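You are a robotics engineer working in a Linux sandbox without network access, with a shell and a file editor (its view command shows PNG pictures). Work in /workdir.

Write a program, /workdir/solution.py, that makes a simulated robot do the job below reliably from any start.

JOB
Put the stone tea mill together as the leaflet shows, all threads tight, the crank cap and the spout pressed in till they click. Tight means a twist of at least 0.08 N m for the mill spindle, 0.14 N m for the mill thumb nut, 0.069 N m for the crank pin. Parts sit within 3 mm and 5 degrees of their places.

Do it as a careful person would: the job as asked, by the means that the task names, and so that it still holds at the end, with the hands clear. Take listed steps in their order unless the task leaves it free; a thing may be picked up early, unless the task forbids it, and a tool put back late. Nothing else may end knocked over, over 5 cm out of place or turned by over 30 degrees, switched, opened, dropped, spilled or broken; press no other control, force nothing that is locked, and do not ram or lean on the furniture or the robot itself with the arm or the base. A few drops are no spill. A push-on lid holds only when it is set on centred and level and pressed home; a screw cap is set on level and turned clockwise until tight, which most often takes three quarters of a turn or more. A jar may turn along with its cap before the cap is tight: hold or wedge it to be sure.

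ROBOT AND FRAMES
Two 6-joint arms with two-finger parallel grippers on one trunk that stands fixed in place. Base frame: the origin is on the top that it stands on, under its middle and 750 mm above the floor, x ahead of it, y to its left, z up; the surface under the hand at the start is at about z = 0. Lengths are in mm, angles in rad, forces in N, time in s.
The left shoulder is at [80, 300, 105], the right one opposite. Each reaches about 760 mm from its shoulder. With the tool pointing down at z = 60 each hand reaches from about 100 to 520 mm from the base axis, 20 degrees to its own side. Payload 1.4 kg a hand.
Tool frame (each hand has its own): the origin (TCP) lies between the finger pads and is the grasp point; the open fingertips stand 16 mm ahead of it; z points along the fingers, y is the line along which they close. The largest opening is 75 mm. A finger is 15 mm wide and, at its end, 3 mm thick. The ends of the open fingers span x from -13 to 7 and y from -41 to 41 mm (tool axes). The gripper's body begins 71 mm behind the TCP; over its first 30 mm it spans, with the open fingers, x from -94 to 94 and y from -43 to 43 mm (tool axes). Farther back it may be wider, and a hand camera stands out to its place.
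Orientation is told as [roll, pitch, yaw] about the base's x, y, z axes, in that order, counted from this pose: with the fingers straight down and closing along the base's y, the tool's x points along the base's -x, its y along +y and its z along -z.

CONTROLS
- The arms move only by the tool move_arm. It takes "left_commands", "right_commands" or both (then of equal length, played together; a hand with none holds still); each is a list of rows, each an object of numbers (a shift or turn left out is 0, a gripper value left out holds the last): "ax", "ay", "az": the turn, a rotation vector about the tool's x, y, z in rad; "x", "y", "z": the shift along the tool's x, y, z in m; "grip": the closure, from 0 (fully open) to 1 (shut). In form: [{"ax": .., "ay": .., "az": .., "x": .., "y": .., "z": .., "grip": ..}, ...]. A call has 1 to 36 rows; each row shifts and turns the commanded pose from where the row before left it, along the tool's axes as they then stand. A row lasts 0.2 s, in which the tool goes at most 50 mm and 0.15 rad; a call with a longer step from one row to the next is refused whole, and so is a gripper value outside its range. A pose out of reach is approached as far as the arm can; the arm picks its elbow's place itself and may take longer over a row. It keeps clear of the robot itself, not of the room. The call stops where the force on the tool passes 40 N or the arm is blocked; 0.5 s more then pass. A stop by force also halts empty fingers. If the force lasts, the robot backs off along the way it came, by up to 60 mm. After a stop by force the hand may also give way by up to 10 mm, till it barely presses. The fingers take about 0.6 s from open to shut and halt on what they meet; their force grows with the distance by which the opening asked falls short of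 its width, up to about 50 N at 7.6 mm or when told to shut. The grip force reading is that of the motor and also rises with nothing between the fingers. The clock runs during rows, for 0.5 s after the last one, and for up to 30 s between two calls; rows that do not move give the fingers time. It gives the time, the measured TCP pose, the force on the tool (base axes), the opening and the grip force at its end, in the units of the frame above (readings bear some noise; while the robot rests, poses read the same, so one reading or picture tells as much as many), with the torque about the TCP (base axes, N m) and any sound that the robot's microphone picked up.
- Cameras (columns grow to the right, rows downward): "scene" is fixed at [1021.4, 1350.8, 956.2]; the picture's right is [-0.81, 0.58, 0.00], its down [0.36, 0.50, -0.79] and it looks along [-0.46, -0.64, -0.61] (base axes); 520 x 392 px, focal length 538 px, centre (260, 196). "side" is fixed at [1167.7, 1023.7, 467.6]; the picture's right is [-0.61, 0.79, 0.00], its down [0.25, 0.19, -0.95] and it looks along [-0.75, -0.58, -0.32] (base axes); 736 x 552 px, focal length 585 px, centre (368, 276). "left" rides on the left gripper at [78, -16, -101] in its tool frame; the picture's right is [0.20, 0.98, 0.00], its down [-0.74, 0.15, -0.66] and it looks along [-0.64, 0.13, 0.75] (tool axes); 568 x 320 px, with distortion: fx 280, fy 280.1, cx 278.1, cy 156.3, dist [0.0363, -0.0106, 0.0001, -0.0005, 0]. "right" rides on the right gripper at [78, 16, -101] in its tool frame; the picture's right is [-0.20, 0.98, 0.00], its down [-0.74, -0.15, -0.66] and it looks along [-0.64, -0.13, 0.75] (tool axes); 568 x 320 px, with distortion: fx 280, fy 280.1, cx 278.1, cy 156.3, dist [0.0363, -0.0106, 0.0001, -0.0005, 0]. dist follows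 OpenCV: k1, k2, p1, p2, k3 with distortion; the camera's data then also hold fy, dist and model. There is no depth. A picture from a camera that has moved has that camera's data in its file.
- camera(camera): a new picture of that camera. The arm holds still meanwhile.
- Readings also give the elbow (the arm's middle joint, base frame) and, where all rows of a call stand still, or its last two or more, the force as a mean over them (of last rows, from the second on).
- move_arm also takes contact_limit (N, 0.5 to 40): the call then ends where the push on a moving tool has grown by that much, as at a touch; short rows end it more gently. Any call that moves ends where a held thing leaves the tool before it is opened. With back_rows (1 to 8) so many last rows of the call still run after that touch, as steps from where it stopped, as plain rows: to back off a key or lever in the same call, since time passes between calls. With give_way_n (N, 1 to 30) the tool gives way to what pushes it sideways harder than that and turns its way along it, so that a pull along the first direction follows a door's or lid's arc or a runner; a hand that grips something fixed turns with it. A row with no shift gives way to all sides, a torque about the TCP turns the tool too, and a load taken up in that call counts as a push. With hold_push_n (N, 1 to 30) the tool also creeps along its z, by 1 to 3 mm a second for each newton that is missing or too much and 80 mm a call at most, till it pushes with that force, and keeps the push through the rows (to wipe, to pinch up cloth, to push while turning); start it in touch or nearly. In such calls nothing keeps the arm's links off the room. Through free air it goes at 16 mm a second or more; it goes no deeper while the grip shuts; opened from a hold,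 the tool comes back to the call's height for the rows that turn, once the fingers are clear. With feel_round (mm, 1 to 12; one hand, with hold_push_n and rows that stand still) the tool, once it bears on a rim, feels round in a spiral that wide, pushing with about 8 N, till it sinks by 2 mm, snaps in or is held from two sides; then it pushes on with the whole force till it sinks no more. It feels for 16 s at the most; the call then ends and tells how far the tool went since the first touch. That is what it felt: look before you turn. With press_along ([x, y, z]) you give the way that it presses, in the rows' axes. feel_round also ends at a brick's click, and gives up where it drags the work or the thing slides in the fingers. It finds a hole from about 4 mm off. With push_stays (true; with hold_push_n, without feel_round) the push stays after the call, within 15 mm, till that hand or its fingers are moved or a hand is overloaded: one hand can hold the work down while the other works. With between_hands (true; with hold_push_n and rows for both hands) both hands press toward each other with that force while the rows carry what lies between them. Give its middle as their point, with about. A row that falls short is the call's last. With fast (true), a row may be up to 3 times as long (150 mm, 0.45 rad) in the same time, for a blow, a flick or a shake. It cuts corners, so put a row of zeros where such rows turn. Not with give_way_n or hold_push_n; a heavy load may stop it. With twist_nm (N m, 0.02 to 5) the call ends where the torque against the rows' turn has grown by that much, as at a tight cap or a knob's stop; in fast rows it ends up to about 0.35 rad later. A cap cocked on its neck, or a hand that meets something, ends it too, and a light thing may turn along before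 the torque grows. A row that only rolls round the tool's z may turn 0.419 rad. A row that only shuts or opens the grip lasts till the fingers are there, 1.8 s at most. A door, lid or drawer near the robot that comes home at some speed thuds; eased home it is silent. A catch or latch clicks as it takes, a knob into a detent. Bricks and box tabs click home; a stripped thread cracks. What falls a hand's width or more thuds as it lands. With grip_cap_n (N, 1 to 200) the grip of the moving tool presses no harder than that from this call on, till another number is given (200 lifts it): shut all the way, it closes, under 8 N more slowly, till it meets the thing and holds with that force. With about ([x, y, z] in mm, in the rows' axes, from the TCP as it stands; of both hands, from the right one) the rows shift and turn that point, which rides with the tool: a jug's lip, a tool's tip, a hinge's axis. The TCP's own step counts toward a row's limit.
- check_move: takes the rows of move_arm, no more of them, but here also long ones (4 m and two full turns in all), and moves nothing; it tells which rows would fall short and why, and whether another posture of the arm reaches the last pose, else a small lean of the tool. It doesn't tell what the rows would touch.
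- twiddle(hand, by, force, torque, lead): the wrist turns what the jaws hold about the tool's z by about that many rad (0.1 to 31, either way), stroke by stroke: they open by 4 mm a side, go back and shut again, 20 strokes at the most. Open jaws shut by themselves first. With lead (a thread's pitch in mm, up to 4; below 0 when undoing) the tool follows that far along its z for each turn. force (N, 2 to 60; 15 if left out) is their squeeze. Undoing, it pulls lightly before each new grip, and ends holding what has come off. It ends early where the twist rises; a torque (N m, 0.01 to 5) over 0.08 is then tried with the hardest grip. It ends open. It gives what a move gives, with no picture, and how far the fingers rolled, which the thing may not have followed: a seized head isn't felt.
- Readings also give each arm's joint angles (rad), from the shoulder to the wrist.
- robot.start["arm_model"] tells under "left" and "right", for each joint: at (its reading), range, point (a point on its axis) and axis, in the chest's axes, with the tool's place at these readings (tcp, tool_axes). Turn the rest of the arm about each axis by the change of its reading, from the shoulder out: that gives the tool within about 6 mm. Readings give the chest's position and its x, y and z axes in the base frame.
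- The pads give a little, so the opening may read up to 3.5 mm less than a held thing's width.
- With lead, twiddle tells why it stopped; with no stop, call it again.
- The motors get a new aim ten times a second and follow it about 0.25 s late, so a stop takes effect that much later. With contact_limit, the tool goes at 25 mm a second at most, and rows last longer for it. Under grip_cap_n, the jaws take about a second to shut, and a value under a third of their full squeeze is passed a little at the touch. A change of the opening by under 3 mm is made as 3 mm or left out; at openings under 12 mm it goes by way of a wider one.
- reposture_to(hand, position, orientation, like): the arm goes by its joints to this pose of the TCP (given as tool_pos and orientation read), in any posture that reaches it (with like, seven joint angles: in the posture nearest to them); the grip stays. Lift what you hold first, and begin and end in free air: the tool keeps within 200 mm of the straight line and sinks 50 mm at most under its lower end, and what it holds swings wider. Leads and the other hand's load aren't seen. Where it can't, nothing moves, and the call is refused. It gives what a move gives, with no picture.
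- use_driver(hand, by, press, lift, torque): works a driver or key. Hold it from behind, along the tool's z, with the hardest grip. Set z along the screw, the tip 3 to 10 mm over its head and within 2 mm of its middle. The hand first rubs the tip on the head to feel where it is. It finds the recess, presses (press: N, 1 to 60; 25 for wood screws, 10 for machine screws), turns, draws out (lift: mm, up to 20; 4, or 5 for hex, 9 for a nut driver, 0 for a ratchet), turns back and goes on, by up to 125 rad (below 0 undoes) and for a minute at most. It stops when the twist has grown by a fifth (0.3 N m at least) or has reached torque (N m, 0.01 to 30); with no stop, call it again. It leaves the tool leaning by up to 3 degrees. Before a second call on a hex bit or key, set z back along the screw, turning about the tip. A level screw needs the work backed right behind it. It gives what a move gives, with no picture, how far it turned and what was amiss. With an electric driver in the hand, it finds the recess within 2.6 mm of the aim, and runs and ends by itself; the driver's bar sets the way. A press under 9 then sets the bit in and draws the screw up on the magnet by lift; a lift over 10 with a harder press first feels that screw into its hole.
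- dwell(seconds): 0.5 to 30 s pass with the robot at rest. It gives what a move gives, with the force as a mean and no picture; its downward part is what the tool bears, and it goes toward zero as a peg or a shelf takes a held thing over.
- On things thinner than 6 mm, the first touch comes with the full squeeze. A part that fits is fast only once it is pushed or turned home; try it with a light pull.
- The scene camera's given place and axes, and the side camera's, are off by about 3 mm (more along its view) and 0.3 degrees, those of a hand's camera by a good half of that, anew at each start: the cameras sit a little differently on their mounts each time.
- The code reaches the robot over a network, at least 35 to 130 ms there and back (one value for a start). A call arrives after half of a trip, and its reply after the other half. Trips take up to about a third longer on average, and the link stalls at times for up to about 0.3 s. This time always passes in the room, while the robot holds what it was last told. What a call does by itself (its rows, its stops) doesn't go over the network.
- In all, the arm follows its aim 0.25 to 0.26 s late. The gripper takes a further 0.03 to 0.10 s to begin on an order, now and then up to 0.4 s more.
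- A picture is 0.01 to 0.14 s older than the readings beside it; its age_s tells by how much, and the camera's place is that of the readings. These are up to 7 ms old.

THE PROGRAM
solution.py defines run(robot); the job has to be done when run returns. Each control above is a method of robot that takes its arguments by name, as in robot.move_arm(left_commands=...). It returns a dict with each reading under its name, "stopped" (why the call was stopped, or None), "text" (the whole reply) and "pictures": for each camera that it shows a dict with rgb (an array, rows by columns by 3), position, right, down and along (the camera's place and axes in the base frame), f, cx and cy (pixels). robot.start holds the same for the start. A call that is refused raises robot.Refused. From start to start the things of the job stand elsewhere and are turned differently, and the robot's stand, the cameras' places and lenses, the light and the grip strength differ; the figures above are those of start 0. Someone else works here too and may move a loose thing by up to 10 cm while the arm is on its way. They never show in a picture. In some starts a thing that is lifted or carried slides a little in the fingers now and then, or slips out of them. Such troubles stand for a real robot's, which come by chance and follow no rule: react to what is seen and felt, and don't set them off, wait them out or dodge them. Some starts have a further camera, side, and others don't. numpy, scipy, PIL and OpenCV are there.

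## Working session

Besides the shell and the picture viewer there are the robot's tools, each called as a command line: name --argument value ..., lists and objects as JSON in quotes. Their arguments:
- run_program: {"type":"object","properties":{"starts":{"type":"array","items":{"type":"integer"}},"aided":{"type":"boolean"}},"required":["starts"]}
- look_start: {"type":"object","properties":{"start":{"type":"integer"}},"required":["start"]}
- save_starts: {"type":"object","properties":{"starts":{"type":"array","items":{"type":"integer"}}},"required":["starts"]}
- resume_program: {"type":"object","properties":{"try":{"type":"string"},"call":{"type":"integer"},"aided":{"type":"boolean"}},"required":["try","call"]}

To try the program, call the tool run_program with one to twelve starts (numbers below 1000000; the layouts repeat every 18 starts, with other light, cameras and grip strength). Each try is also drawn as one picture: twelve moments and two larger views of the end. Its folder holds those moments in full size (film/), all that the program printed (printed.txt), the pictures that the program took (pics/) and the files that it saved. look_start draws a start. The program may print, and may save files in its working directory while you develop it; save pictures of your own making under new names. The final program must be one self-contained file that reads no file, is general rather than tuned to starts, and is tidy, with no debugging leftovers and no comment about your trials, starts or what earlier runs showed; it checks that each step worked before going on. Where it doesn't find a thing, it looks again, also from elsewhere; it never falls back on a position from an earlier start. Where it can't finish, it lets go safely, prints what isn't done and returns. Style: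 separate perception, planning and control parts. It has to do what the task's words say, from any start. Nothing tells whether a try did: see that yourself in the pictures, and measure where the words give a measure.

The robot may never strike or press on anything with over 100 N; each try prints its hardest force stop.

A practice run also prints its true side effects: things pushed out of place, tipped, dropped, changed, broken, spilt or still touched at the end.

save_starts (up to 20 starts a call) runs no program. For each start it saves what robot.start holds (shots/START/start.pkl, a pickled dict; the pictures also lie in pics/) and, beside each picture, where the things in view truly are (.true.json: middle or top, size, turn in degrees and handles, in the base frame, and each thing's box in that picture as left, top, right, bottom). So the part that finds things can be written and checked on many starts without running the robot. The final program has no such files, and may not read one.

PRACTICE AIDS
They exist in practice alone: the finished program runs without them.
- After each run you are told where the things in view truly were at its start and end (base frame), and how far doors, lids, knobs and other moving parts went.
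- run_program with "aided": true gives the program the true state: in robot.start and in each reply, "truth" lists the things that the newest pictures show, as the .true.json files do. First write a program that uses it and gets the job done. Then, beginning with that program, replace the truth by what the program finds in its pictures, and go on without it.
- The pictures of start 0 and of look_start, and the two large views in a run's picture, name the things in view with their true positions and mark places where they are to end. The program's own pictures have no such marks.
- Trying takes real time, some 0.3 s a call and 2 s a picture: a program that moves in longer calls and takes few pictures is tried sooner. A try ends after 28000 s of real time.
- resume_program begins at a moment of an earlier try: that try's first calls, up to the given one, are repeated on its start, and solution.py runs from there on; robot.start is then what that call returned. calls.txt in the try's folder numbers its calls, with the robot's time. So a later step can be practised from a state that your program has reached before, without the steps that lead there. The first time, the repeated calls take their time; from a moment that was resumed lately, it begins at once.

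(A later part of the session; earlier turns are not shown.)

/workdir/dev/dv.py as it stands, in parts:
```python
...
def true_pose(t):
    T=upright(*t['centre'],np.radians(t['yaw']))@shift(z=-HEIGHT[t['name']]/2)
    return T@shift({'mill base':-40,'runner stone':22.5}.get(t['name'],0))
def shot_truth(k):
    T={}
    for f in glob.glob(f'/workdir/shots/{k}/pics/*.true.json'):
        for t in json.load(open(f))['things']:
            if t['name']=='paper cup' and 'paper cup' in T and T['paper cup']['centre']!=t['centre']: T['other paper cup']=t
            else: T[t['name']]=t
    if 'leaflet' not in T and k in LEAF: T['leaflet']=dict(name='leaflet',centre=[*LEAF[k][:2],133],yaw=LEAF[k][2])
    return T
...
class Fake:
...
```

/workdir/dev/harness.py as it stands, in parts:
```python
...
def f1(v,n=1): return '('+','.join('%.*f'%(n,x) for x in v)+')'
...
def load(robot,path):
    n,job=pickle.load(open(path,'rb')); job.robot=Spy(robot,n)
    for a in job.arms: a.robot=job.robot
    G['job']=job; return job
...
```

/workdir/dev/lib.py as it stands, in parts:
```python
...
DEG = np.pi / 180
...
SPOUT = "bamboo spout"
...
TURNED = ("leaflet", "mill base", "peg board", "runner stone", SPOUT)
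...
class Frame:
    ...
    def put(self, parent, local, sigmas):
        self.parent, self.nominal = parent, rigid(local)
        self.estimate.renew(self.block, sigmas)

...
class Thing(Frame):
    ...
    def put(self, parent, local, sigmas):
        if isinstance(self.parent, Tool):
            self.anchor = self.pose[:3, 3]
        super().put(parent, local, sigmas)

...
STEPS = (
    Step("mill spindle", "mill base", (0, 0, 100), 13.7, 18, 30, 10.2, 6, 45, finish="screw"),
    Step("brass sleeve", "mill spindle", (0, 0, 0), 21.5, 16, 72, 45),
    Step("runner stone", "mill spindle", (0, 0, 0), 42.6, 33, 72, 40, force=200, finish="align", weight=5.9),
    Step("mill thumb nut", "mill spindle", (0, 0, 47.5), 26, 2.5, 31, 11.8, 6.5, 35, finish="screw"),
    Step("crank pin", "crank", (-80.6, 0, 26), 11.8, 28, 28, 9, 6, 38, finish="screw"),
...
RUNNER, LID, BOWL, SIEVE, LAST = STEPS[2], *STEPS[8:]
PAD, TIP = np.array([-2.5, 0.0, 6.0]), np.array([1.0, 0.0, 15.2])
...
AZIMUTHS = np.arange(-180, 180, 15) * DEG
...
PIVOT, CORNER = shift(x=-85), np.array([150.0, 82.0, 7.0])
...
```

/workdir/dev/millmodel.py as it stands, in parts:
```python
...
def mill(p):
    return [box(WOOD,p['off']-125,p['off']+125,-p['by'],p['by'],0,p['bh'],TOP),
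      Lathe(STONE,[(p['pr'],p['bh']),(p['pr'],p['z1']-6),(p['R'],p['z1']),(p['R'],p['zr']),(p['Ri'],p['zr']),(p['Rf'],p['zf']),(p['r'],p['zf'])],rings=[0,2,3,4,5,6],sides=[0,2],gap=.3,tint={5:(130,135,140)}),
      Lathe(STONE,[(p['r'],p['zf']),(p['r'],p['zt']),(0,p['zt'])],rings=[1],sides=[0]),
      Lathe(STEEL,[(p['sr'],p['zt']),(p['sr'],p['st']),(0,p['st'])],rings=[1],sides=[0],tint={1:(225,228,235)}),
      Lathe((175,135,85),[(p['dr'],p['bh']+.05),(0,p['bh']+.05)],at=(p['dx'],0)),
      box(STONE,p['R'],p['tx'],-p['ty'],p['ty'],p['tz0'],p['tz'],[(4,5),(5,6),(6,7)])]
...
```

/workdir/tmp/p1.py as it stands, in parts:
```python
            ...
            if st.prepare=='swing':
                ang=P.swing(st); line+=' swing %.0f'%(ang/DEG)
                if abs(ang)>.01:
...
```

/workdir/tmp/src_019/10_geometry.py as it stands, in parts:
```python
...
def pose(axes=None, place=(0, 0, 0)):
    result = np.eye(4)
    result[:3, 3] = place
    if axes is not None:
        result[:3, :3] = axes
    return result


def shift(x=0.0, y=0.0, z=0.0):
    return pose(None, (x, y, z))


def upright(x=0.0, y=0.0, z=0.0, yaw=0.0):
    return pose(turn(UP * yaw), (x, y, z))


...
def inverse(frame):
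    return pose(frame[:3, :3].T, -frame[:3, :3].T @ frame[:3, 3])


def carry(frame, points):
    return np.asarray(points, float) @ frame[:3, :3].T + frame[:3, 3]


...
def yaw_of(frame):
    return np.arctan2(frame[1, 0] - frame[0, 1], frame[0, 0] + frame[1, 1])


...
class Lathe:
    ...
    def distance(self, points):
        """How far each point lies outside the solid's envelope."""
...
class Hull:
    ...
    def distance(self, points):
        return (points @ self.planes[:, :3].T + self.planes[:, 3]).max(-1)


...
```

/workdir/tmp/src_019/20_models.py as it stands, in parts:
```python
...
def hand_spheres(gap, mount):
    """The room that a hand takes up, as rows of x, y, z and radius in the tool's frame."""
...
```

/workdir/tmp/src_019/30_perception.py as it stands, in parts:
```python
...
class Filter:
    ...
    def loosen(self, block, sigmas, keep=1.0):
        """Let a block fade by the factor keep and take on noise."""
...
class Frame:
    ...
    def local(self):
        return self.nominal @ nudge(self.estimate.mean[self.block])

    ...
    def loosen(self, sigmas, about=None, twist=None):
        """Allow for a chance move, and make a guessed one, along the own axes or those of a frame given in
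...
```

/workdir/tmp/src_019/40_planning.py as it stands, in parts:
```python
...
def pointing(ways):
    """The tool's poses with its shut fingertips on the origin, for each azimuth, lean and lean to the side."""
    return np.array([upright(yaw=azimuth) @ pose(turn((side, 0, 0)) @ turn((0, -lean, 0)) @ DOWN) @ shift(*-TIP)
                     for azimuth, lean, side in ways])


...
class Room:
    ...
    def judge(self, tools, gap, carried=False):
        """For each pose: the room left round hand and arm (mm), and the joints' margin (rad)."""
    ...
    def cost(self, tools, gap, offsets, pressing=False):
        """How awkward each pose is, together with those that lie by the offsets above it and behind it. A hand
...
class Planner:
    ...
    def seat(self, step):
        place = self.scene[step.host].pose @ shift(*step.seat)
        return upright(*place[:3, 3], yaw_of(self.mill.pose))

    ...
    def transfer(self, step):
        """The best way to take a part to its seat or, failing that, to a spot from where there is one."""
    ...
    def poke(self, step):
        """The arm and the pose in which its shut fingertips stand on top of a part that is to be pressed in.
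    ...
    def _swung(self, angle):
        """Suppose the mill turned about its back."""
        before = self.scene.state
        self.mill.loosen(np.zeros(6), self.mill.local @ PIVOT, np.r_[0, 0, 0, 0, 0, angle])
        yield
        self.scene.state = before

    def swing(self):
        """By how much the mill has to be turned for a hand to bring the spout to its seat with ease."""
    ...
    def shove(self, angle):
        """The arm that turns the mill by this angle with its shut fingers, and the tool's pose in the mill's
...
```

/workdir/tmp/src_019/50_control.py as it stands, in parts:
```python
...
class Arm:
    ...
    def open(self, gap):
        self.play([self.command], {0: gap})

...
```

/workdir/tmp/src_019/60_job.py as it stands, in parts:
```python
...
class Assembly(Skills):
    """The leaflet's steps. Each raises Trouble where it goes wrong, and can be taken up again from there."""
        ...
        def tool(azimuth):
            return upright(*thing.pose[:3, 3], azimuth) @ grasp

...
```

```bash
cd /workdir && sed -n '/===== 9/,$p' runs/018_start63/log.txt | head -12 | cut -c1-260; cat dev/dv.py | head -60; cat > tmp/q1.py <<'P'
import sys; sys.path.insert(0,'/workdir/dev')
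from harness import *
os.chdir('/workdir/tmp'); import harness; harness.LOG=open('/dev/null','w')
n,job=pickle.load(open('/workdir/runs/018_start63/t612.state','rb')); G['job']=job
P=job.planner
for t in job.scene.known:
    if not t.parent: print(t.name,t.trust,f1(t.pose[:3,3],0),'%.0f'%(yaw_of(t.pose)/DEG))
print('swing',P.swing()/DEG)
for a in np.arange(12,46,3):
    try: arm,tool=P.shove(a*DEG); print(a,arm.side,f1(tool[:3,2],2))
    except Trouble as e: print(a,e)
P
python3 tmp/q1.py
```

```text
===== 9 powder bowl
        plan swing 36 deg cpu1.6
TROUBLE powder bowl | no arm can turn the mill | call 612 in swing.shove.shove
SAVED t612 call 612 t 984.4
 613  988.6 l recover.pause        n3  p(286,515,244) lag(0.7,-0.2,-1.9) F(0,-1,-0) Tz0.01 g33.8/0  
        plan swing 36 deg cpu1.6
TROUBLE powder bowl | no arm can turn the mill | call 613 in swing.shove.shove
SAVED t613 call 613 t 988.6
 614  992.3 l recover.pause        n3  p(286,515,244) lag(0.7,-0.1,-1.7) F(0,0,-0) Tz-0.02 g33.8/0  
        plan swing 36 deg cpu1.4
TROUBLE powder bowl | no arm can turn the mill | call 614 in swing.shove.shove
SAVED t614 call 614 t 992.3
"""dev helpers around lib"""
import sys,pickle,glob,json,time,re,os
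from lib import *
np.set_printoptions(precision=2,suppress=True,linewidth=170)
def nat(s): return [int(t) if t.isdigit() else t for t in re.split(r'(\d+)',s)]
HEIGHT={'mill base':110,'peg board':20,'mill spindle':59.3,'brass sleeve':40,'runner stone':46,'mill thumb nut':17,'crank pin':65,'crank grip':44,'crank cap':16,'copper hopper':50,'hopper lid':33,'powder bowl':34,'powder sieve':18,'bamboo spout':18,'paper cup':146,'other paper cup':146,'leaflet':265}
def true_pose(t):
    T=upright(*t['centre'],np.radians(t['yaw']))@shift(z=-HEIGHT[t['name']]/2)
    return T@shift({'mill base':-40,'runner stone':22.5}.get(t['name'],0))
def shot_truth(k):
    T={}
    for f in glob.glob(f'/workdir/shots/{k}/pics/*.true.json'):
        for t in json.load(open(f))['things']:
            if t['name']=='paper cup' and 'paper cup' in T and T['paper cup']['centre']!=t['centre']: T['other paper cup']=t
            else: T[t['name']]=t
    if 'leaflet' not in T and k in LEAF: T['leaflet']=dict(name='leaflet',centre=[*LEAF[k][:2],133],yaw=LEAF[k][2])
    return T
LEAF={0:(-59,641,89),3:(-22,643,89),4:(-96,640,90),5:(-107,679,89),6:(-106,712,89),7:(704,-436,-91),9:(-96,640,90),14:(42,628,94)}
def seed(scene,truth,sig=1.0,noise=0,rng=None):
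    for n,t in truth.items():
        if n in SHAPES and n not in PEGS:
            T=true_pose(t); T[2,3]=0
            if noise: T[:2,3]+=rng.normal(0,noise,2)
            scene[n].put(None,T,spread(max(sig,noise),.3,.002,.015 if n in('mill base','peg board','runner stone','bamboo spout','leaflet') else 0)); scene[n].trust=2
    for n,p in PEGS.items(): scene[n].put(scene['peg board'],shift(*p),spread(.4,.1,.005,0))
def overlay(scene,view,things=None,scale=2,label='',gamma=.8,crop=None):
    things=[t for t in scene.things.values() if t.known] if things is None else things
    im=cv2.resize((255*(view.rgb[:,:,::-1]/255.)**gamma).astype(np.uint8),None,fx=scale,fy=scale,interpolation=cv2.INTER_CUBIC)
    for t,e in scene.edges(view,things).items():
        if len(e)==0: continue
        m,c=e.measure(view,.45)
        for u,ok in zip(e.pixels,(c>0)&(np.abs(m)<.9)):
            cv2.circle(im,tuple(np.round(((u+.5)*scale-.5)*16).astype(int).tolist()),13,(0,255,0) if ok else (0,0,255),-1,cv2.LINE_AA,4)
    if crop: im=im[int(crop[1]*scale):int(crop[3]*scale),int(crop[0]*scale):int(crop[2]*scale)].copy()
    cv2.putText(im,label,(4,16),0,.5,(0,255,255),1); return im
def tile(ims,cols):
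    h=max(i.shape[0] for i in ims);w=max(i.shape[1] for i in ims)
    ims=[cv2.copyMakeBorder(i,0,h-i.shape[0],0,w-i.shape[1],0) for i in ims]
    while len(ims)%cols: ims.append(np.zeros_like(ims[0]))
    return np.vstack([np.hstack(ims[i:i+cols]) for i in range(0,len(ims),cols)])
class Fake:
    def __init__(s,k): s.start=pickle.load(open(f'/workdir/shots/{k}/start.pkl','rb'))
    def camera(s,camera): return {'pictures':{camera:s.pic}}
def short(sh): return ' '.join('%s=%.2f'%(t.name.split()[-1],v) for t,v in sh.items())
def dpose(A,B):
    D=inverse(A)@B; return np.r_[D[:3,3],turn_vector(D[:3,:3])/DEG]
def reshape(t):
    n=Thing(Filter(),t.name,SHAPES.get(t.name.rstrip(' 0123456789'),t.shape)); t.shape,t.corners,t.middle,t.size=n.shape,n.corners,n.middle,n.size
def upgrade(sc):
    for n in SHAPES:
        if n not in sc.things:
            sc.things[n]=Thing(sc.estimate,n,SHAPES[n])
            if n=='crank': sc[n].put(sc['runner stone'],np.eye(4),np.zeros(6))
    for t in sc.things.values(): reshape(t)
def dump(run,n):
    sc,cam,hand,rgb,focal,centre,lens=pickle.load(open(f'/workdir/runs/{run}/d/{n:04d}.pkl','rb'))
    return sc,View(dict(rgb=rgb,f=focal[0],fy=focal[1],cx=centre[0]+.5,cy=centre[1]+.5,dist=lens),cam,hand)
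def replay(s):
    """survey of run 013: job, truth and a generator of views"""
    st,rec,truth=pickle.load(open(f'/workdir/runs/013_start{s}/survey.pkl','rb'))
mill base 2 (307,538,-0) 91
peg board 2 (335,359,-0) 90
powder bowl 2 (403,219,0) 0
powder sieve 2 (317,249,0) 0
bamboo spout 2 (443,555,0) 117
paper cup 2 (387,-187,-0) 0
leaflet 2 (-99,644,1) 90
other paper cup 2 (396,52,-0) 0
swing 36.0
12 no arm can turn the mill
15 no arm can turn the mill
18 no arm can turn the mill
21 no arm can turn the mill
24 no arm can turn the mill
27 no arm can turn the mill
30 no arm can turn the mill
33 no arm can turn the mill
36 no arm can turn the mill
39 no arm can turn the mill
42 no arm can turn the mill
45 no arm can turn the mill
```

```bash
cd /workdir && cat > tmp/q2.py <<'P'
import sys; sys.path.insert(0,'/workdir/dev')
from harness import *
os.chdir('/workdir/tmp'); import harness; harness.LOG=open('/dev/null','w')
n,job=pickle.load(open(sys.argv[1],'rb')); G['job']=job
P=self=job.planner
angle=36*DEG
for cx in (150,135,120,100,80):
    ways = list(itertools.product(AZIMUTHS, np.arange(-5, 56, 10) * DEG, np.arange(-40, 41, 10) * DEG))
    tools, way = pointing(ways), np.sign(angle)
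    hand = hand_spheres(0, self.arms[0].mount)
    points = hand[hand[:, 3] <= 0, :3] @ tools[:, :3, :3].transpose(0, 2, 1) + tools[:, None, :3, 3]
    low, high = (np.where((points[..., 2] > a) & (points[..., 2] < b), way * points[..., 1], -99).max(1) for a, b in ((-9, 4), (8, 20)))
    demerits = np.where(high < low - 1, [(lean - 15 * DEG) ** 2 + side ** 2 for _, lean, side in ways], np.inf)
    tools = np.array([shift(cx, -way * (CORNER[1] + reach), CORNER[2]) for reach in low]) @ tools
    arm=self.arms[0]; near = shift(y=-16 * way) @ tools
    ok=np.isfinite(demerits)
    room,margin=self.room(arm).judge(self.mill.pose@near,0)
    print('cx',cx,'tipfirst',ok.sum(),'reach',(margin>.05).sum(),'both',(ok&(margin>.05)).sum(),'room',(ok&(margin>.05)&(room>3)).sum())
    for k in np.flatnonzero(ok&(margin>.0))[:30]:
        c=[self.room(arm).cost(self.mill.pose @ near[[k]], 0, (o,), True)[0] for o in ((0, 0), (20, 0), (20, 30))]
        for share in (.5,1):
            with self._swung(share*angle): c.append(self.room(arm).cost(self.mill.pose @ near[[k]], 0, ((0, 0), (20, 0)), True)[0])
        if cx>130 or np.isfinite(sum(c)): print('  ',f1(np.array(ways[k])/DEG,0),'room %.1f margin %.2f'%(room[k],margin[k]),f1(c),'low-high %.1f'%(low[k]-high[k]))
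P
python3 tmp/q2.py /workdir/runs/018_start63/t612.state; grep -n "def hand_spheres" -A22 src/20_models.py; grep -n '"mill base"' -A12 src/20_models.py | head -40
```

```text
cx 150 tipfirst 208 reach 511 both 14 room 0
   (-75,-5,40) room -25.6 margin 0.23 (inf,inf,inf,inf,inf) low-high 2.1
   (-60,5,40) room -23.3 margin 0.22 (inf,inf,inf,inf,inf) low-high 1.7
   (-45,15,40) room -20.7 margin 0.26 (inf,inf,inf,inf,inf) low-high 1.6
   (-30,25,40) room -21.6 margin 0.26 (inf,inf,inf,inf,inf) low-high 1.9
   (-15,35,30) room -5.1 margin 0.55 (inf,inf,0.6,inf,inf) low-high 1.1
   (-15,35,40) room -33.3 margin 0.14 (inf,inf,inf,inf,inf) low-high 2.8
   (-15,45,40) room -4.5 margin 0.57 (inf,0.7,0.1,inf,inf) low-high 2.4
   (0,35,20) room -10.3 margin 0.29 (inf,inf,inf,inf,2.5) low-high 1.6
   (0,45,20) room -6.3 margin 0.71 (inf,0.2,0.1,inf,1.1) low-high 1.7
   (0,45,30) room -19.4 margin 0.42 (inf,inf,inf,inf,inf) low-high 4.2
   (0,55,30) room -17.6 margin 0.52 (inf,inf,inf,inf,inf) low-high 2.7
   (0,55,40) room -24.2 margin 0.42 (inf,inf,inf,inf,inf) low-high 4.7
   (15,55,10) room -10.3 margin 0.59 (inf,inf,0.3,inf,inf) low-high 1.0
   (15,55,20) room -18.3 margin 0.44 (inf,inf,inf,inf,inf) low-high 3.8
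cx 135 tipfirst 208 reach 536 both 15 room 0
   (-75,-5,30) room -34.0 margin 0.04 (inf,inf,inf,inf,inf) low-high 1.6
   (-75,-5,40) room -22.6 margin 0.37 (inf,inf,inf,inf,inf) low-high 2.1
   (-60,5,40) room -20.6 margin 0.37 (inf,inf,inf,inf,inf) low-high 1.7
   (-45,15,40) room -18.7 margin 0.41 (inf,inf,inf,inf,inf) low-high 1.6
   (-30,25,40) room -19.9 margin 0.40 (inf,inf,inf,inf,inf) low-high 1.9
   (-15,35,30) room -0.3 margin 0.57 (inf,0.5,0.2,inf,inf) low-high 1.1
   (-15,35,40) room -24.2 margin 0.27 (inf,inf,inf,inf,inf) low-high 2.8
   (-15,45,40) room -4.5 margin 0.57 (inf,0.6,0.1,inf,inf) low-high 2.4
   (0,35,20) room -2.8 margin 0.38 (inf,inf,inf,inf,2.8) low-high 1.6
   (0,45,20) room -6.1 margin 0.71 (inf,0.2,0.1,inf,1.4) low-high 1.7
   (0,45,30) room -15.8 margin 0.44 (inf,inf,inf,inf,inf) low-high 4.2
   (0,55,30) room -17.6 margin 0.51 (inf,inf,0.5,inf,inf) low-high 2.7
   (0,55,40) room -21.0 margin 0.42 (inf,inf,inf,inf,inf) low-high 4.7
   (15,45,20) room -27.2 margin 0.14 (inf,inf,inf,inf,inf) low-high 2.7
   (15,55,10) room -16.2 margin 0.58 (inf,inf,0.3,inf,inf) low-high 1.0
   (15,55,20) room -16.3 margin 0.43 (inf,inf,inf,inf,inf) low-high 3.8
cx 120 tipfirst 208 reach 565 both 16 room 1
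cx 100 tipfirst 208 reach 597 both 19 room 3
   (0,35,20) room 6.4 margin 0.42 (0.5,0.2,0.3,1.7,3.4) low-high 1.6
   (0,45,20) room 3.0 margin 0.69 (1.9,0.2,0.2,2.0,3.5) low-high 1.7
cx 80 tipfirst 208 reach 619 both 21 room 3
133:def hand_spheres(gap, mount):
134-    """The room that a hand takes up, as rows of x, y, z and radius in the tool's frame."""
135-    camera = mount @ shift(z=-13)
136-    spheres = [(*camera[:3, 3], 15), (58, 0, -114, 12), (38, 0, -117, 12), (15, 0, -120, 16)]
137-    spheres += [(*carry(camera, corner), 7) for corner in itertools.product((-7.5, 7.5), repeat=3)]
138-    spheres += [(x, y, -80, 24) for x in (-72, -44, -14) for y in (-40, 0, 40)]
139-    spheres += [(-44, 0, z, 40) for z in (-115, -145)]
140-    for z in (15.2, 9, 2, -6, -14, -22, -30, -41, -52):
141-        back, front, thickness = (np.interp(-z, -FINGER[:, 0], column) for column in FINGER.T[1:])
142-        spheres += [(x, side * (gap / 2 + y), z, -3 * (z > 5)) for side in (1, -1) for y in (0, thickness)
143-                    for x in np.linspace(back, front, 2 + int((front - back) / 18))]
144-    return np.array(spheres, float)
19:    "mill base": [
20-        box(WOOD, (-85, 165), (-82, 82), (0, 17.4)),
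21-        Lathe(STONE, [(52, 17.4), (52, 56), (77.5, 62.5), (77.5, 79.6), (70.1, 79.6), (67.4, 68.2), (47.8, 68.2)],
22-              rings=[0, 2, 3, 4, 5, 6], sides=[0, 2], gap=0.3, tints={5: (130, 135, 140)}),
23-        Lathe(STONE, [(47.8, 68.2), (47.8, 100), (0, 100)], rings=[1]),
24-        Lathe(STEEL, [(1.85, 100), (1.85, 110.2), (0, 110.2)], rings=[1], tints={1: (225, 228, 235)}, shiny=True),
25-        Lathe((175, 135, 85), [(21.3, 17.45), (0, 17.45)], at=(124, 0)),
26-        box(STONE, (77.5, 87.7), (-13.6, 13.6), (55, 63.3), TOP_LINES[:3])],
27-    "peg board": [box(WOOD, (-62.3, 62.3), (-97.2, 97.2), (0, 10))],
28-    "mill spindle": [
29-        Lathe(STEEL, [(6.85, 0), (6.85, 45), (3, 45), (3, 59.3), (0, 59.3)], rings=[0, 1, 3],
30-              tints={0: (140, 115, 85), 2: (125, 128, 135)}, shiny=True)],
31-    "brass sleeve": [
--
78:    "leaflet": ((195, 203, 205), (0, -25, 130), 110), "mill base": ((205, 178, 135), (105, 0, 17), 55),
79-    "peg board": ((205, 178, 135), (0, 0, 10), 60), "runner stone": ((172, 182, 192), (0, 0, 36), 48),
80-    "paper cup": ((160, 168, 165), (0, 0, 100), 38), "copper hopper": ((72, 35, 14), (0, 0, 33), 25),
81-    "hopper lid": ((170, 123, 109), (0, 0, 14), 25), "powder bowl": ((165, 176, 177), (0, 0, 25), 24),
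82-    "powder sieve": ((150, 164, 176), (0, 0, 13), 24), SPOUT: ((160, 153, 110), (0, 0, 10), 11),
83-    "mill spindle": ((148, 128, 98), (0, 0, 25), 7), "brass sleeve": ((155, 115, 55), (0, 0, 22), 10),
84-    "mill thumb nut": ((215, 196, 116), (0, 0, 12), 10), "crank pin": ((157, 140, 113), (0, 0, 28), 7),
85-    "crank grip": ((115, 78, 60), (0, 0, 24), 11), "crank cap": ((70, 72, 75), (0, 0, 9), 8)}
86-CORES = {"runner stone": ((170, 156, 97), 19)}
87-SHAPES["other paper cup"], PATCHES["other paper cup"] = SHAPES["paper cup"], PATCHES["paper cup"]
88-
89-BYSTANDERS = ("leaflet", "paper cup", "other paper cup")
90:TURNED = ("leaflet", "mill base", "peg board", "runner stone", SPOUT)
91-# For the parts that can fall over: their colour in the pictures then, and the turns by which they do, in degrees.
92-FALLS = {"mill spindle": ((200, 205, 212), (0, 90, 0)), "brass sleeve": ((205, 185, 100), (0, 90, 0)),
93-         "mill thumb nut": ((190, 170, 100), (0, 90, 0)), "crank pin": ((200, 205, 212), (0, 94, 0)),
94-         "crank grip": ((175, 115, 97), (0, 90, 0)), "crank cap": ((42, 42, 43), (0, 90, 0)),
95-         "copper hopper": ((210, 145, 92), (0, 82, 0)), SPOUT: ((154, 136, 84), (90, 0, 0), (-90, 0, 0))}
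96-# Lying steel mirrors the table on its flanks and shows only as a bright band; rosewood stands out only by its hue.
97-LYING_LOOKS = {
98-    "mill spindle": [Lathe(STEEL, [(4, 0), (4, 45), (2.2, 45), (2.2, 59.3), (0, 59.3)], rings=[0, 1, 3],
99-                           tints=dict(enumerate([GLINT] + [(125, 128, 135)] * 3)))],
100-    "crank pin": [Lathe(STEEL, [(5.3, 0), (5.3, 12), (3.5, 12), (3.5, 56), (2.1, 56), (2.1, 65), (0, 65)],
101-                        rings=[0, 5], tints=dict.fromkeys(range(6), GLINT))],
102-    "crank grip": [Lathe(ROSEWOOD, [(11.8, 0), (11.8, 44), (0, 44)], tints=dict.fromkeys(range(2), (92, 50, 64)))]}
```

```bash
cd /workdir && cat tmp/p7.py; grep -H "plan swing\|TROUBLE" runs/014_start45/log.txt | head; for r in runs/01[458]_start*; do s=$(grep -m1 "plan swing" $r/log.txt); n=$(grep -c "shove" $r/log.txt); echo "$r L$(( ${r##*start} % 18 )) $s $n"; done | grep -v " 0 deg"
```

```text
import sys; sys.path.insert(0,'/workdir/dev')
from dv import *
rng=np.random.default_rng(int(sys.argv[1])); N=int(sys.argv[2])
for k in map(int,sys.argv[3:]):
    job=Assembly(Fake(k)); sc=job.scene; seed(sc,shot_truth(k)); P=job.planner
    job.finder.stands+=[p[:2] for t in sc.found if not t.parent for p in carry(t.pose,t.outline[t.outline[:,2]<5])]
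    out=[]; t0=time.time()
    for st in STEPS:
        th=sc[st.name]; mover=th.parent or th
        if st is BOWL:
            a=P.swing(); job.mill.loosen(np.zeros(6),job.mill.local@PIVOT,np.r_[0,0,0,0,0,a]); out.append('swing%.0f'%(a/DEG))
        costs=[]
        for n in range(N+1):
            before=sc.state
            if n:
                fam=sc.family(mover)
                while True:
                    d=rng.uniform(30,100); a=rng.uniform(0,7); T=shift(d*np.cos(a),d*np.sin(a))@mover.pose
                    pts=carry(T,mover.outline)
                    if all(o.distance(pts).min()>8 for o in sc.found if o not in fam) and min(np.hypot(*(pts[:,:2]-c).T).min() for c in((0,0),(60,300),(60,-300)))>65 and not ((abs(pts[:,0]-60)<45)&(abs(abs(pts[:,1])-300)<115)).any(): break
                mover.nominal=T
            try: t=P.transfer(st); costs.append('%.1f%s'%(t.cost,'r'*(t.stop is not None)))
            except Trouble: costs.append('FAIL(%.0f,%.0f)'%tuple(th.pose[:2,3]))
            sc.state=before
        if any('FAIL' in c or float(c.rstrip('r'))>4 for c in costs): out.append(st.name.split()[-1]+':'+','.join(costs))
        th.put(sc[st.host],inverse(sc[st.host].pose)@P.seat(st),np.zeros(6))
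    print(k,' | '.join(out),'t%.0f'%(time.time()-t0),flush=True)
runs/014_start45/log.txt:TROUBLE runner stone | the runner stone isn't where it was | call 166 in bring.pick.reach_for.look
runs/014_start45/log.txt:TROUBLE crank cap | the crank cap isn't where it was | call 599 in press.look
runs/014_start45/log.txt:TROUBLE crank cap | the crank cap isn't where it was | call 618 in bring.pick.reach_for.look
runs/014_start45/log.txt:TROUBLE crank cap | the crank cap isn't where it was | call 630 in bring.pick.reach_for.look
runs/014_start45/log.txt:TROUBLE crank cap | the crank cap isn't where it was | call 665 in bring.pick.reach_for.look
runs/014_start45/log.txt:TROUBLE crank cap | the crank cap isn't where it was | call 680 in bring.pick.reach_for.look
runs/014_start45/log.txt:TROUBLE crank cap | no arm can bring the crank cap to its place | call 689 in bring.transfer
runs/014_start45/log.txt:TROUBLE crank cap | no arm can bring the crank cap to its place | call 689 in bring.transfer
runs/014_start36 L0         plan swing 21 deg cpu1.6 27
runs/014_start37 L1  0
runs/014_start40 L4         plan swing 39 deg cpu1.3 58
runs/014_start41 L5         plan swing 30 deg cpu1.5 57
runs/014_start42 L6         plan swing 39 deg cpu1.4 183
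runs/014_start45 L9  0
runs/014_start46 L10  0
runs/014_start47 L11  0
runs/015_start50 L14         plan swing 33 deg cpu1.5 95
runs/015_start54 L0         plan swing 18 deg cpu1.6 21
runs/015_start58 L4         plan swing 39 deg cpu1.2 39
runs/015_start59 L5         plan swing 27 deg cpu1.6 36
runs/018_start60 L6  0
runs/018_start63 L9         plan swing 36 deg cpu1.6 12
runs/018_start68 L14         plan swing 36 deg cpu1.6 32
```

```bash
cd /workdir && python3 - <<'P'
import sys; sys.path.insert(0,'dev')
from dv import *
for k in range(18):
    try: T=shot_truth(k)
    except Exception as e: print(k,e); continue
    M=true_pose(T['mill base']); M[2,3]=0; I=inverse(M)
    out='%2d mill(%.0f,%.0f,%.0f)'%(k,M[0,3],M[1,3],yaw_of(M)/DEG)
    for n in ('peg board','runner stone','copper hopper','hopper lid','powder bowl','powder sieve','bamboo spout','leaflet'):
        if n in T:
            D=I@true_pose(T[n]); out+=' %s(%.0f,%.0f%s)'%(n.split()[-1][:4],D[0,3],D[1,3],',%.0f'%(yaw_of(D)/DEG) if n in TURNED else '')
    print(out)
P
```

```text
 0 mill(277,460,89) boar(-172,-67,4) ston(210,-179,159) hopp(95,162) lid(365,81) bowl(-300,-245) siev(-303,-143) spou(-36,-185,14) leaf(175,339,0)
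 1 mill(317,-33,-93) boar(-174,-75,4) ston(262,-77,-171) hopp(170,198) lid(299,140) bowl(-142,-250) siev(-287,-163) spou(103,-134,-22) leaf(75,352,4)
 2 mill(256,-91,-89) boar(-180,-57,-4) ston(255,-90,178) hopp(253,96) lid(374,89) bowl(-233,-231) siev(-341,-68) spou(28,-199,-23) leaf(-0,322,-1)
 3 mill(278,455,89) boar(-182,-69,3) ston(274,-132,154) hopp(197,151) lid(354,117) bowl(-297,-198) siev(-332,-46) spou(18,-151,-20) leaf(183,304,0)
 4 mill(277,536,89) boar(-166,-70,0) ston(294,-90,165) hopp(248,146) lid(368,137) bowl(-295,-175) siev(-281,-63) spou(8,-167,21) leaf(97,375,1)
 5 mill(284,528,94) boar(-176,-42,-4) ston(278,-102,154) hopp(184,169) lid(306,70) bowl(-297,-98) siev(-328,-9) spou(5,-187,-18) leaf(178,379,-5)
 6 mill(305,553,92) boar(-184,-38,-8) ston(253,-173,-161) hopp(130,210) lid(269,127) bowl(-343,-113) siev(-316,-2) spou(25,-144,34) leaf(173,406,-3)
 7 mill(301,-363,-93) boar(-206,-50,3) ston(264,-41,-179) hopp(151,210) lid(248,157) bowl(-314,-119) siev(-333,-38) spou(120,-143,29) leaf(52,406,2)
 8 mill(297,-102,-92) boar(-177,-49,-6) ston(275,-95,-168) hopp(181,184) lid(276,132) bowl(-346,-116) siev(-306,-26) spou(125,-136,25) leaf(11,406,4)
 9 mill(309,534,91) boar(-179,-26,-1) ston(283,-119,154) hopp(177,169) lid(344,146) bowl(-321,-90) siev(-289,-4) spou(14,-137,25) leaf(113,403,-1)
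10 mill(312,-93,-89) boar(-185,-64,2) ston(248,-112,179) hopp(153,139) lid(248,171) bowl(-322,-108) siev(-334,-24) spou(123,-156,25) leaf(167,351,0)
11 mill(303,-357,-89) boar(-203,-49,1) ston(293,-86,152) hopp(183,145) lid(350,124) bowl(-335,-140) siev(-357,-41) spou(76,-121,1)
12 mill(315,-155,-89) boar(-180,-70,4) ston(276,-136,-167) hopp(210,158) lid(302,135) bowl(-354,-107) siev(-311,-28) spou(7,-147,-32) leaf(42,377,-1)
13 mill(255,-103,-89) boar(-173,-56,2) ston(253,-82,-169) hopp(227,104) lid(358,113) bowl(-246,-231) siev(-321,-62) spou(71,-156,9) leaf(95,365,-1)
14 mill(289,468,86) boar(-202,-73,0) ston(263,-74,167) hopp(216,90) lid(295,106) bowl(-272,-246) siev(-322,-95) spou(60,-177,31) leaf(142,258,8)
15 mill(311,-85,-94) boar(-176,-61,4) ston(306,-93,-170) hopp(213,129) lid(308,155) bowl(-205,-234) siev(-299,-175) spou(132,-142,32) leaf(35,311,5)
16 mill(301,-62,-88) boar(-192,-50,-4) ston(264,-107,-157) hopp(215,151) lid(347,127) bowl(-307,-111) siev(-365,-14) spou(-15,-164,-24) leaf(93,393,-4)
17 mill(298,-64,-90) boar(-166,-49,0) ston(247,-104,176) hopp(186,161) lid(295,130) bowl(-295,-131) siev(-294,-18) spou(-14,-195,36) leaf(76,398,0)
```

```bash
cd /workdir && cat > tmp/gen.py <<'P'
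"""synthetic layouts in the style of the practice ones"""
import sys; sys.path.insert(0,'/workdir/dev')
from dv import *
R={'peg board':((-208,-164),(-78,-24),(-9,9)),'runner stone':((235,310),(-180,-40),(150,210)),'copper hopper':((120,260),(85,212),(0,0)),
   'hopper lid':((245,378),(68,175),(0,0)),'powder bowl':((-358,-180),(-250,-85),(0,0)),'powder sieve':((-368,-278),(-175,0),(0,0)),
   SPOUT:((-40,135),(-200,-120),(-37,37)),'leaflet':((0,185),(300,410),(-6,6))}
MILL={'left':((275,312),(452,558),(85,95)),'mid':((252,320),(-160,-30),(-95,-85)),'right':((280,315),(-380,-340),(-95,-85))}
def clear(sc,t,T,fam=()):
    pts=carry(T,t.outline)
    return (all(o.distance(pts).min()>8 and np.min([s.distance(carry(inverse(T)@o.pose,o.outline)) for s in t.shape])>8 for o in sc.known if o is not t and o not in fam and o.parent is not t)
        and min(np.hypot(*(pts[:,:2]-c).T).min() for c in((0,0),(60,300),(60,-300)))>65 and not((abs(pts[:,0]-60)<45)&(abs(abs(pts[:,1])-300)<115)).any())
def layout(kind,rng):
    while True:
        job=Assembly(Fake(0)); sc=job.scene
        def draw(r): v=[rng.uniform(*a) for a in r]; return upright(v[0],v[1],0,v[2]*DEG)
        M=draw(MILL[kind]); job.mill.put(None,M,np.zeros(6)); job.mill.trust=2
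        for n,r in R.items():
            for _ in range(30):
                T=M@draw(r)
                if clear(sc,sc[n],T): sc[n].put(None,T,np.zeros(6)); sc[n].trust=2; break
            else: break
        else: break
    for n,y in(('paper cup',-640),('other paper cup',-880)): 
        sc[n].put(None,M@shift(y+(130 if kind!='left' else 130),-92),np.zeros(6)); sc[n].trust=2
    job.finder.stands+=[p[:2] for t in sc.found if not t.parent for p in carry(t.pose,t.outline[t.outline[:,2]<5])]
    return job
def assemble_to(job,k):
    sc,P=job.scene,job.planner
    for st in STEPS[:k]: sc[st.name].put(sc[st.host],inverse(sc[st.host].pose)@P.seat(st),np.zeros(6))
P
cat > tmp/q3.py <<'P'
from gen import *
seed0=int(sys.argv[1])
for s in range(seed0,seed0+int(sys.argv[2])):
    rng=np.random.default_rng(s); job=layout('left',rng); sc,P=job.scene,job.planner; assemble_to(job,9)
    D=inverse(job.mill.pose)@sc[SPOUT].pose; out='%d mill(%.0f,%.0f,%.0f) spout(%.0f,%.0f,%.0f)'%(s,*job.mill.pose[:2,3],yaw_of(job.mill.pose)/DEG,*D[:2,3],yaw_of(D)/DEG)
    a=P.swing(); out+=' swing %.0f'%(a/DEG)
    if abs(a)>DEG:
        try: arm,tool=P.shove(a); out+=' shove cx%.0f'%carry(tool,TIP)[0]
        except Trouble: out+=' NOSHOVE'
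        job.mill.loosen(np.zeros(6),job.mill.local@PIVOT,np.r_[0,0,0,0,0,a])
    for st in STEPS[9:]:
        try: t=P.transfer(st); out+=' %.1f%s'%(t.cost,'r'*(t.stop is not None))
        except Trouble: out+=' FAIL-'+st.name
        sc[st.name].put(sc[st.host],inverse(sc[st.host].pose)@P.seat(st),np.zeros(6))
    try: P.poke(LAST)
    except Trouble: out+=' NOPOKE'
    print(out,flush=True)
P
cd tmp && (OMP_NUM_THREADS=1 python3 q3.py 0 25 > q3a.txt 2>&1 & OMP_NUM_THREADS=1 python3 q3.py 25 25 > q3b.txt 2>&1; wait); cat q3a.txt q3b.txt
```

```text
0 mill(299,481,85) spout(23,-154,-13) swing 33 shove cx150 0.7 0.7 4.4r
1 mill(294,553,86) spout(9,-161,36) swing 45 NOSHOVE 0.8 0.7 3.2
2 mill(285,484,93) spout(16,-126,-2) swing 24 shove cx150 0.8 0.7 4.2
3 mill(278,477,93) spout(123,-183,10) swing 24 shove cx150 0.8 0.7 4.8r
4 mill(310,506,95) spout(62,-179,32) swing 30 NOSHOVE 0.9 0.7 5.1
5 mill(305,538,90) spout(79,-130,-20) swing 39 NOSHOVE 0.9 0.7 4.6r
6 mill(295,488,89) spout(93,-157,-29) swing 21 shove cx150 0.7 0.6 5.8r
7 mill(298,547,93) spout(121,-150,1) swing 39 NOSHOVE 0.8 0.7 4.9r
8 mill(287,557,88) spout(-14,-170,-16) swing 45 NOSHOVE 0.8 0.7 4.7r
9 mill(307,482,91) spout(115,-127,15) swing 24 shove cx150 0.7 0.7 5.1r
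10 mill(310,474,93) spout(109,-175,35) swing 24 shove cx150 0.9 0.7 5.1
11 mill(280,505,91) spout(100,-131,-27) swing 33 shove cx150 0.7 0.7 4.4r
12 mill(284,552,87) spout(113,-167,-21) swing 45 shove cx150 0.8 0.7 4.9r
13 mill(307,543,93) spout(89,-174,-32) swing 39 NOSHOVE 0.8 0.8 4.6r
14 mill(306,490,92) spout(116,-156,-6) swing 24 shove cx150 0.8 0.7 5.1r
15 mill(301,538,88) spout(3,-171,-24) swing 39 NOSHOVE 0.8 0.7 4.9r
16 mill(296,498,86) spout(-16,-169,20) swing 33 shove cx150 0.8 0.7 3.0
17 mill(306,469,91) spout(121,-135,-7) swing 24 shove cx150 0.8 0.7 4.6r
18 mill(290,528,88) spout(70,-137,-36) swing 30 shove cx150 0.7 0.7 6.2r
19 mill(291,550,88) spout(35,-190,24) swing 45 shove cx150 0.7 0.7 5.7r
20 mill(285,501,86) spout(83,-151,-2) swing 33 shove cx150 0.8 0.7 4.8r
21 mill(304,516,92) spout(6,-162,19) swing 30 shove cx150 0.8 0.7 3.7
22 mill(289,473,86) spout(77,-167,26) swing 30 shove cx150 0.7 0.7 4.3
23 mill(301,520,86) spout(74,-157,26) swing 39 shove cx150 0.7 0.7 5.3r
24 mill(287,495,91) spout(37,-143,-10) swing 27 shove cx150 0.8 0.7 4.8r
25 mill(281,452,87) spout(49,-150,8) swing 21 shove cx150 0.7 0.6 3.4
26 mill(293,477,86) spout(121,-142,32) swing 18 shove cx150 0.7 0.6 6.9r
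27 mill(301,485,86) spout(-24,-163,-15) swing 24 shove cx150 0.7 0.6 5.7r
28 mill(307,546,93) spout(-25,-141,-2) swing 39 NOSHOVE 0.9 0.8 4.6r
29 mill(277,506,90) spout(16,-161,-17) swing 33 shove cx150 0.7 0.7 4.5r
30 mill(284,497,86) spout(123,-181,-13) swing 24 shove cx150 0.7 0.6 6.1r
31 mill(308,459,92) spout(51,-149,7) swing 18 shove cx150 0.8 0.7 5.0r
32 mill(281,513,89) spout(118,-199,-3) swing 33 shove cx150 0.7 0.7 5.2r
33 mill(291,512,94) spout(123,-168,-21) swing 30 shove cx150 0.8 0.7 4.7r
34 mill(275,544,87) spout(110,-153,-36) swing 36 shove cx150 0.7 0.6 6.0r
35 mill(288,501,94) spout(128,-183,-31) swing 24 shove cx150 0.8 0.7 5.0r
36 mill(282,494,94) spout(71,-198,-3) swing 24 shove cx150 0.8 0.7 4.9r
37 mill(301,522,86) spout(70,-168,36) swing 39 shove cx150 0.8 0.7 5.9
38 mill(293,478,92) spout(129,-157,-11) swing 15 shove cx150 0.7 0.7 5.9r
39 mill(294,509,86) spout(96,-136,20) swing 36 shove cx150 0.8 0.7 4.9r
40 mill(302,526,94) spout(25,-158,3) swing 33 shove cx150 0.9 0.8 4.7r
41 mill(310,533,86) spout(122,-172,25) swing 39 NOSHOVE 0.8 0.7 8.7r
42 mill(304,499,94) spout(22,-122,29) swing 27 shove cx150 0.8 0.7 2.2
43 mill(299,457,85) spout(125,-153,33) swing 15 shove cx150 0.7 0.6 5.8
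44 mill(280,479,89) spout(-4,-176,35) swing 24 shove cx150 0.7 0.6 2.5
45 mill(296,508,93) spout(83,-166,-10) swing 27 shove cx150 0.8 0.7 5.1r
46 mill(309,460,88) spout(108,-199,-24) swing 15 shove cx150 0.8 0.6 6.0r
47 mill(302,532,90) spout(92,-124,33) swing 36 NOSHOVE 0.8 0.7 6.0r
48 mill(289,515,90) spout(27,-144,29) swing 24 shove cx150 0.8 0.6 4.8
49 mill(288,515,89) spout(29,-197,-30) swing 36 shove cx150 0.8 0.7 4.5r
```

```bash
cd /workdir && cat > tmp/q4.py <<'P'
from gen import *
def options(self,angle,ignore=()):
    ways = list(itertools.product(np.arange(-180,180,7.5)*DEG, np.arange(-5, 61, 5) * DEG, np.arange(-40, 41, 5) * DEG))
    tools, way = pointing(ways), np.sign(angle)
    hand = hand_spheres(0, self.arms[0].mount)
    points = hand[hand[:, 3] <= 0, :3] @ tools[:, :3, :3].transpose(0, 2, 1) + tools[:, None, :3, 3]
    low, high = (np.where((points[..., 2] > a) & (points[..., 2] < b), way * points[..., 1], -99).max(1) for a, b in ((-9, 4), (8, 20)))
    ok=np.flatnonzero(high<low-1); res=[]
    for cx in (150,125,100,75):
        near = np.array([shift(cx, -way * (CORNER[1] + low[k]+16), CORNER[2])@tools[k] for k in ok]); arm=self.arms[0]
        c0=self.room(arm,*ignore).cost(self.mill.pose @ near, 0, ((0, 0), (20, 0), (20, 30)), True); c=c0.copy()
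        for share in (.5,1):
            with self._swung(share*angle): c+=self.room(arm,*ignore).cost(self.mill.pose @ near, 0, ((0, 0), (20, 0)), True)
        k=c.argmin(); res.append('%d:%d/%d %s'%(cx,np.isfinite(c0).sum(),np.isfinite(c).sum(),'%.1f%s'%(c[k],f1(np.array(ways[ok[k]])/DEG,0)) if np.isfinite(c[k]) else ''))
    return '  '.join(res)
def f1(v,n=1): return '('+','.join('%.*f'%(n,x) for x in v)+')'
for s in map(int,sys.argv[1:]):
    rng=np.random.default_rng(s); job=layout('left',rng); sc,P=job.scene,job.planner; assemble_to(job,9)
    a=P.swing(); t0=time.time(); print(s,'swing %.0f'%(a/DEG),options(P,a),'t%.1f'%(time.time()-t0)); print('      no spout',options(P,a,[sc[SPOUT]]),flush=True)
P
cd tmp && (OMP_NUM_THREADS=1 python3 q4.py 1 4 5 7 8 0 > q3a.txt 2>&1 & OMP_NUM_THREADS=1 python3 q4.py 13 15 28 41 47 2 > q3b.txt 2>&1; wait); cat q3a.txt q3b.txt
```

```text
1 swing 45 150:7/0   125:21/9 2.3(7,45,10)  100:41/12 3.1(-7,40,25)  75:60/6 3.9(0,25,15) t1.2
      no spout 150:9/1 2.0(7,45,10)  125:23/9 2.1(7,45,10)  100:44/12 3.1(-7,40,25)  75:62/6 3.9(0,25,15)
4 swing 30 150:3/1 2.2(7,45,10)  125:15/7 2.5(7,45,10)  100:16/8 4.0(-7,40,25)  75:16/3 6.4(0,25,15) t1.4
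      no spout 150:3/1 2.2(7,45,10)  125:15/7 2.5(7,45,10)  100:16/8 4.0(-7,40,25)  75:16/3 6.4(0,25,15)
5 swing 39 150:6/0   125:13/6 2.4(7,45,10)  100:9/4 4.6(-7,40,25)  75:1/1 6.2(0,25,15) t1.3
      no spout 150:6/1 2.2(7,45,10)  125:13/6 2.4(7,45,10)  100:19/5 3.6(-7,40,25)  75:34/3 5.3(0,25,15)
7 swing 39 150:4/1 2.5(7,45,10)  125:11/6 2.5(7,45,10)  100:16/3 4.0(-7,40,25)  75:27/1 6.1(0,25,15) t1.0
      no spout 150:4/1 2.5(7,45,10)  125:11/6 2.5(7,45,10)  100:16/3 4.0(-7,40,25)  75:27/1 6.1(0,25,15)
8 swing 45 150:9/3 2.6(7,45,10)  125:20/8 2.5(-7,40,25)  100:37/14 3.1(-7,40,25)  75:59/9 3.8(0,25,15) t1.5
      no spout 150:10/4 2.0(7,45,10)  125:24/10 2.1(7,45,10)  100:44/14 3.1(-7,40,25)  75:61/9 3.8(0,25,15)
0 swing 33 150:31/27 1.5(-22,25,30)  125:44/37 1.6(-15,35,30)  100:64/48 1.9(0,25,15)  75:70/47 2.0(-30,20,30) t1.6
      no spout 150:44/34 1.5(-22,25,30)  125:56/44 1.6(-15,35,30)  100:66/51 1.9(0,25,15)  75:72/47 2.0(-30,20,30)
13 swing 39 150:1/0   125:7/1 2.9(7,45,10)  100:11/2 7.1(-7,40,25)  75:15/0  t1.1
      no spout 150:1/0   125:7/1 2.9(7,45,10)  100:11/2 7.1(-7,40,25)  75:15/0 
15 swing 39 150:7/0   125:11/5 2.5(-7,40,25)  100:33/11 3.0(-7,40,25)  75:44/8 4.1(0,25,15) t1.4
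      no spout 150:9/2 2.0(7,45,10)  125:17/8 2.2(7,45,10)  100:34/11 3.0(-7,40,25)  75:45/8 4.1(0,25,15)
28 swing 39 150:0/0   125:2/0   100:7/0   75:12/0  t1.2
      no spout 150:1/0   125:7/1 2.8(7,45,10)  100:11/1 9.3(0,45,20)  75:15/0 
41 swing 39 150:7/1 2.0(7,45,10)  125:17/6 2.2(7,45,10)  100:31/9 3.1(-7,40,25)  75:43/5 4.3(0,25,15) t1.1
      no spout 150:7/1 2.0(7,45,10)  125:17/6 2.2(7,45,10)  100:31/9 3.1(-7,40,25)  75:43/5 4.3(0,25,15)
47 swing 36 150:9/3 2.0(7,45,10)  125:11/7 3.2(7,45,10)  100:0/0   75:27/8 4.3(0,25,15) t1.2
      no spout 150:9/3 2.0(7,45,10)  125:17/8 2.2(7,45,10)  100:32/11 3.0(-7,40,25)  75:40/11 4.2(0,25,15)
2 swing 24 150:21/19 1.4(-22,25,30)  125:31/29 1.7(-15,35,30)  100:52/37 1.9(0,25,15)  75:62/48 2.0(-30,20,30) t1.4
      no spout 150:36/32 1.4(-22,25,30)  125:48/44 1.7(-15,35,30)  100:52/46 1.9(0,25,15)  75:62/52 2.0(-30,20,30)
```

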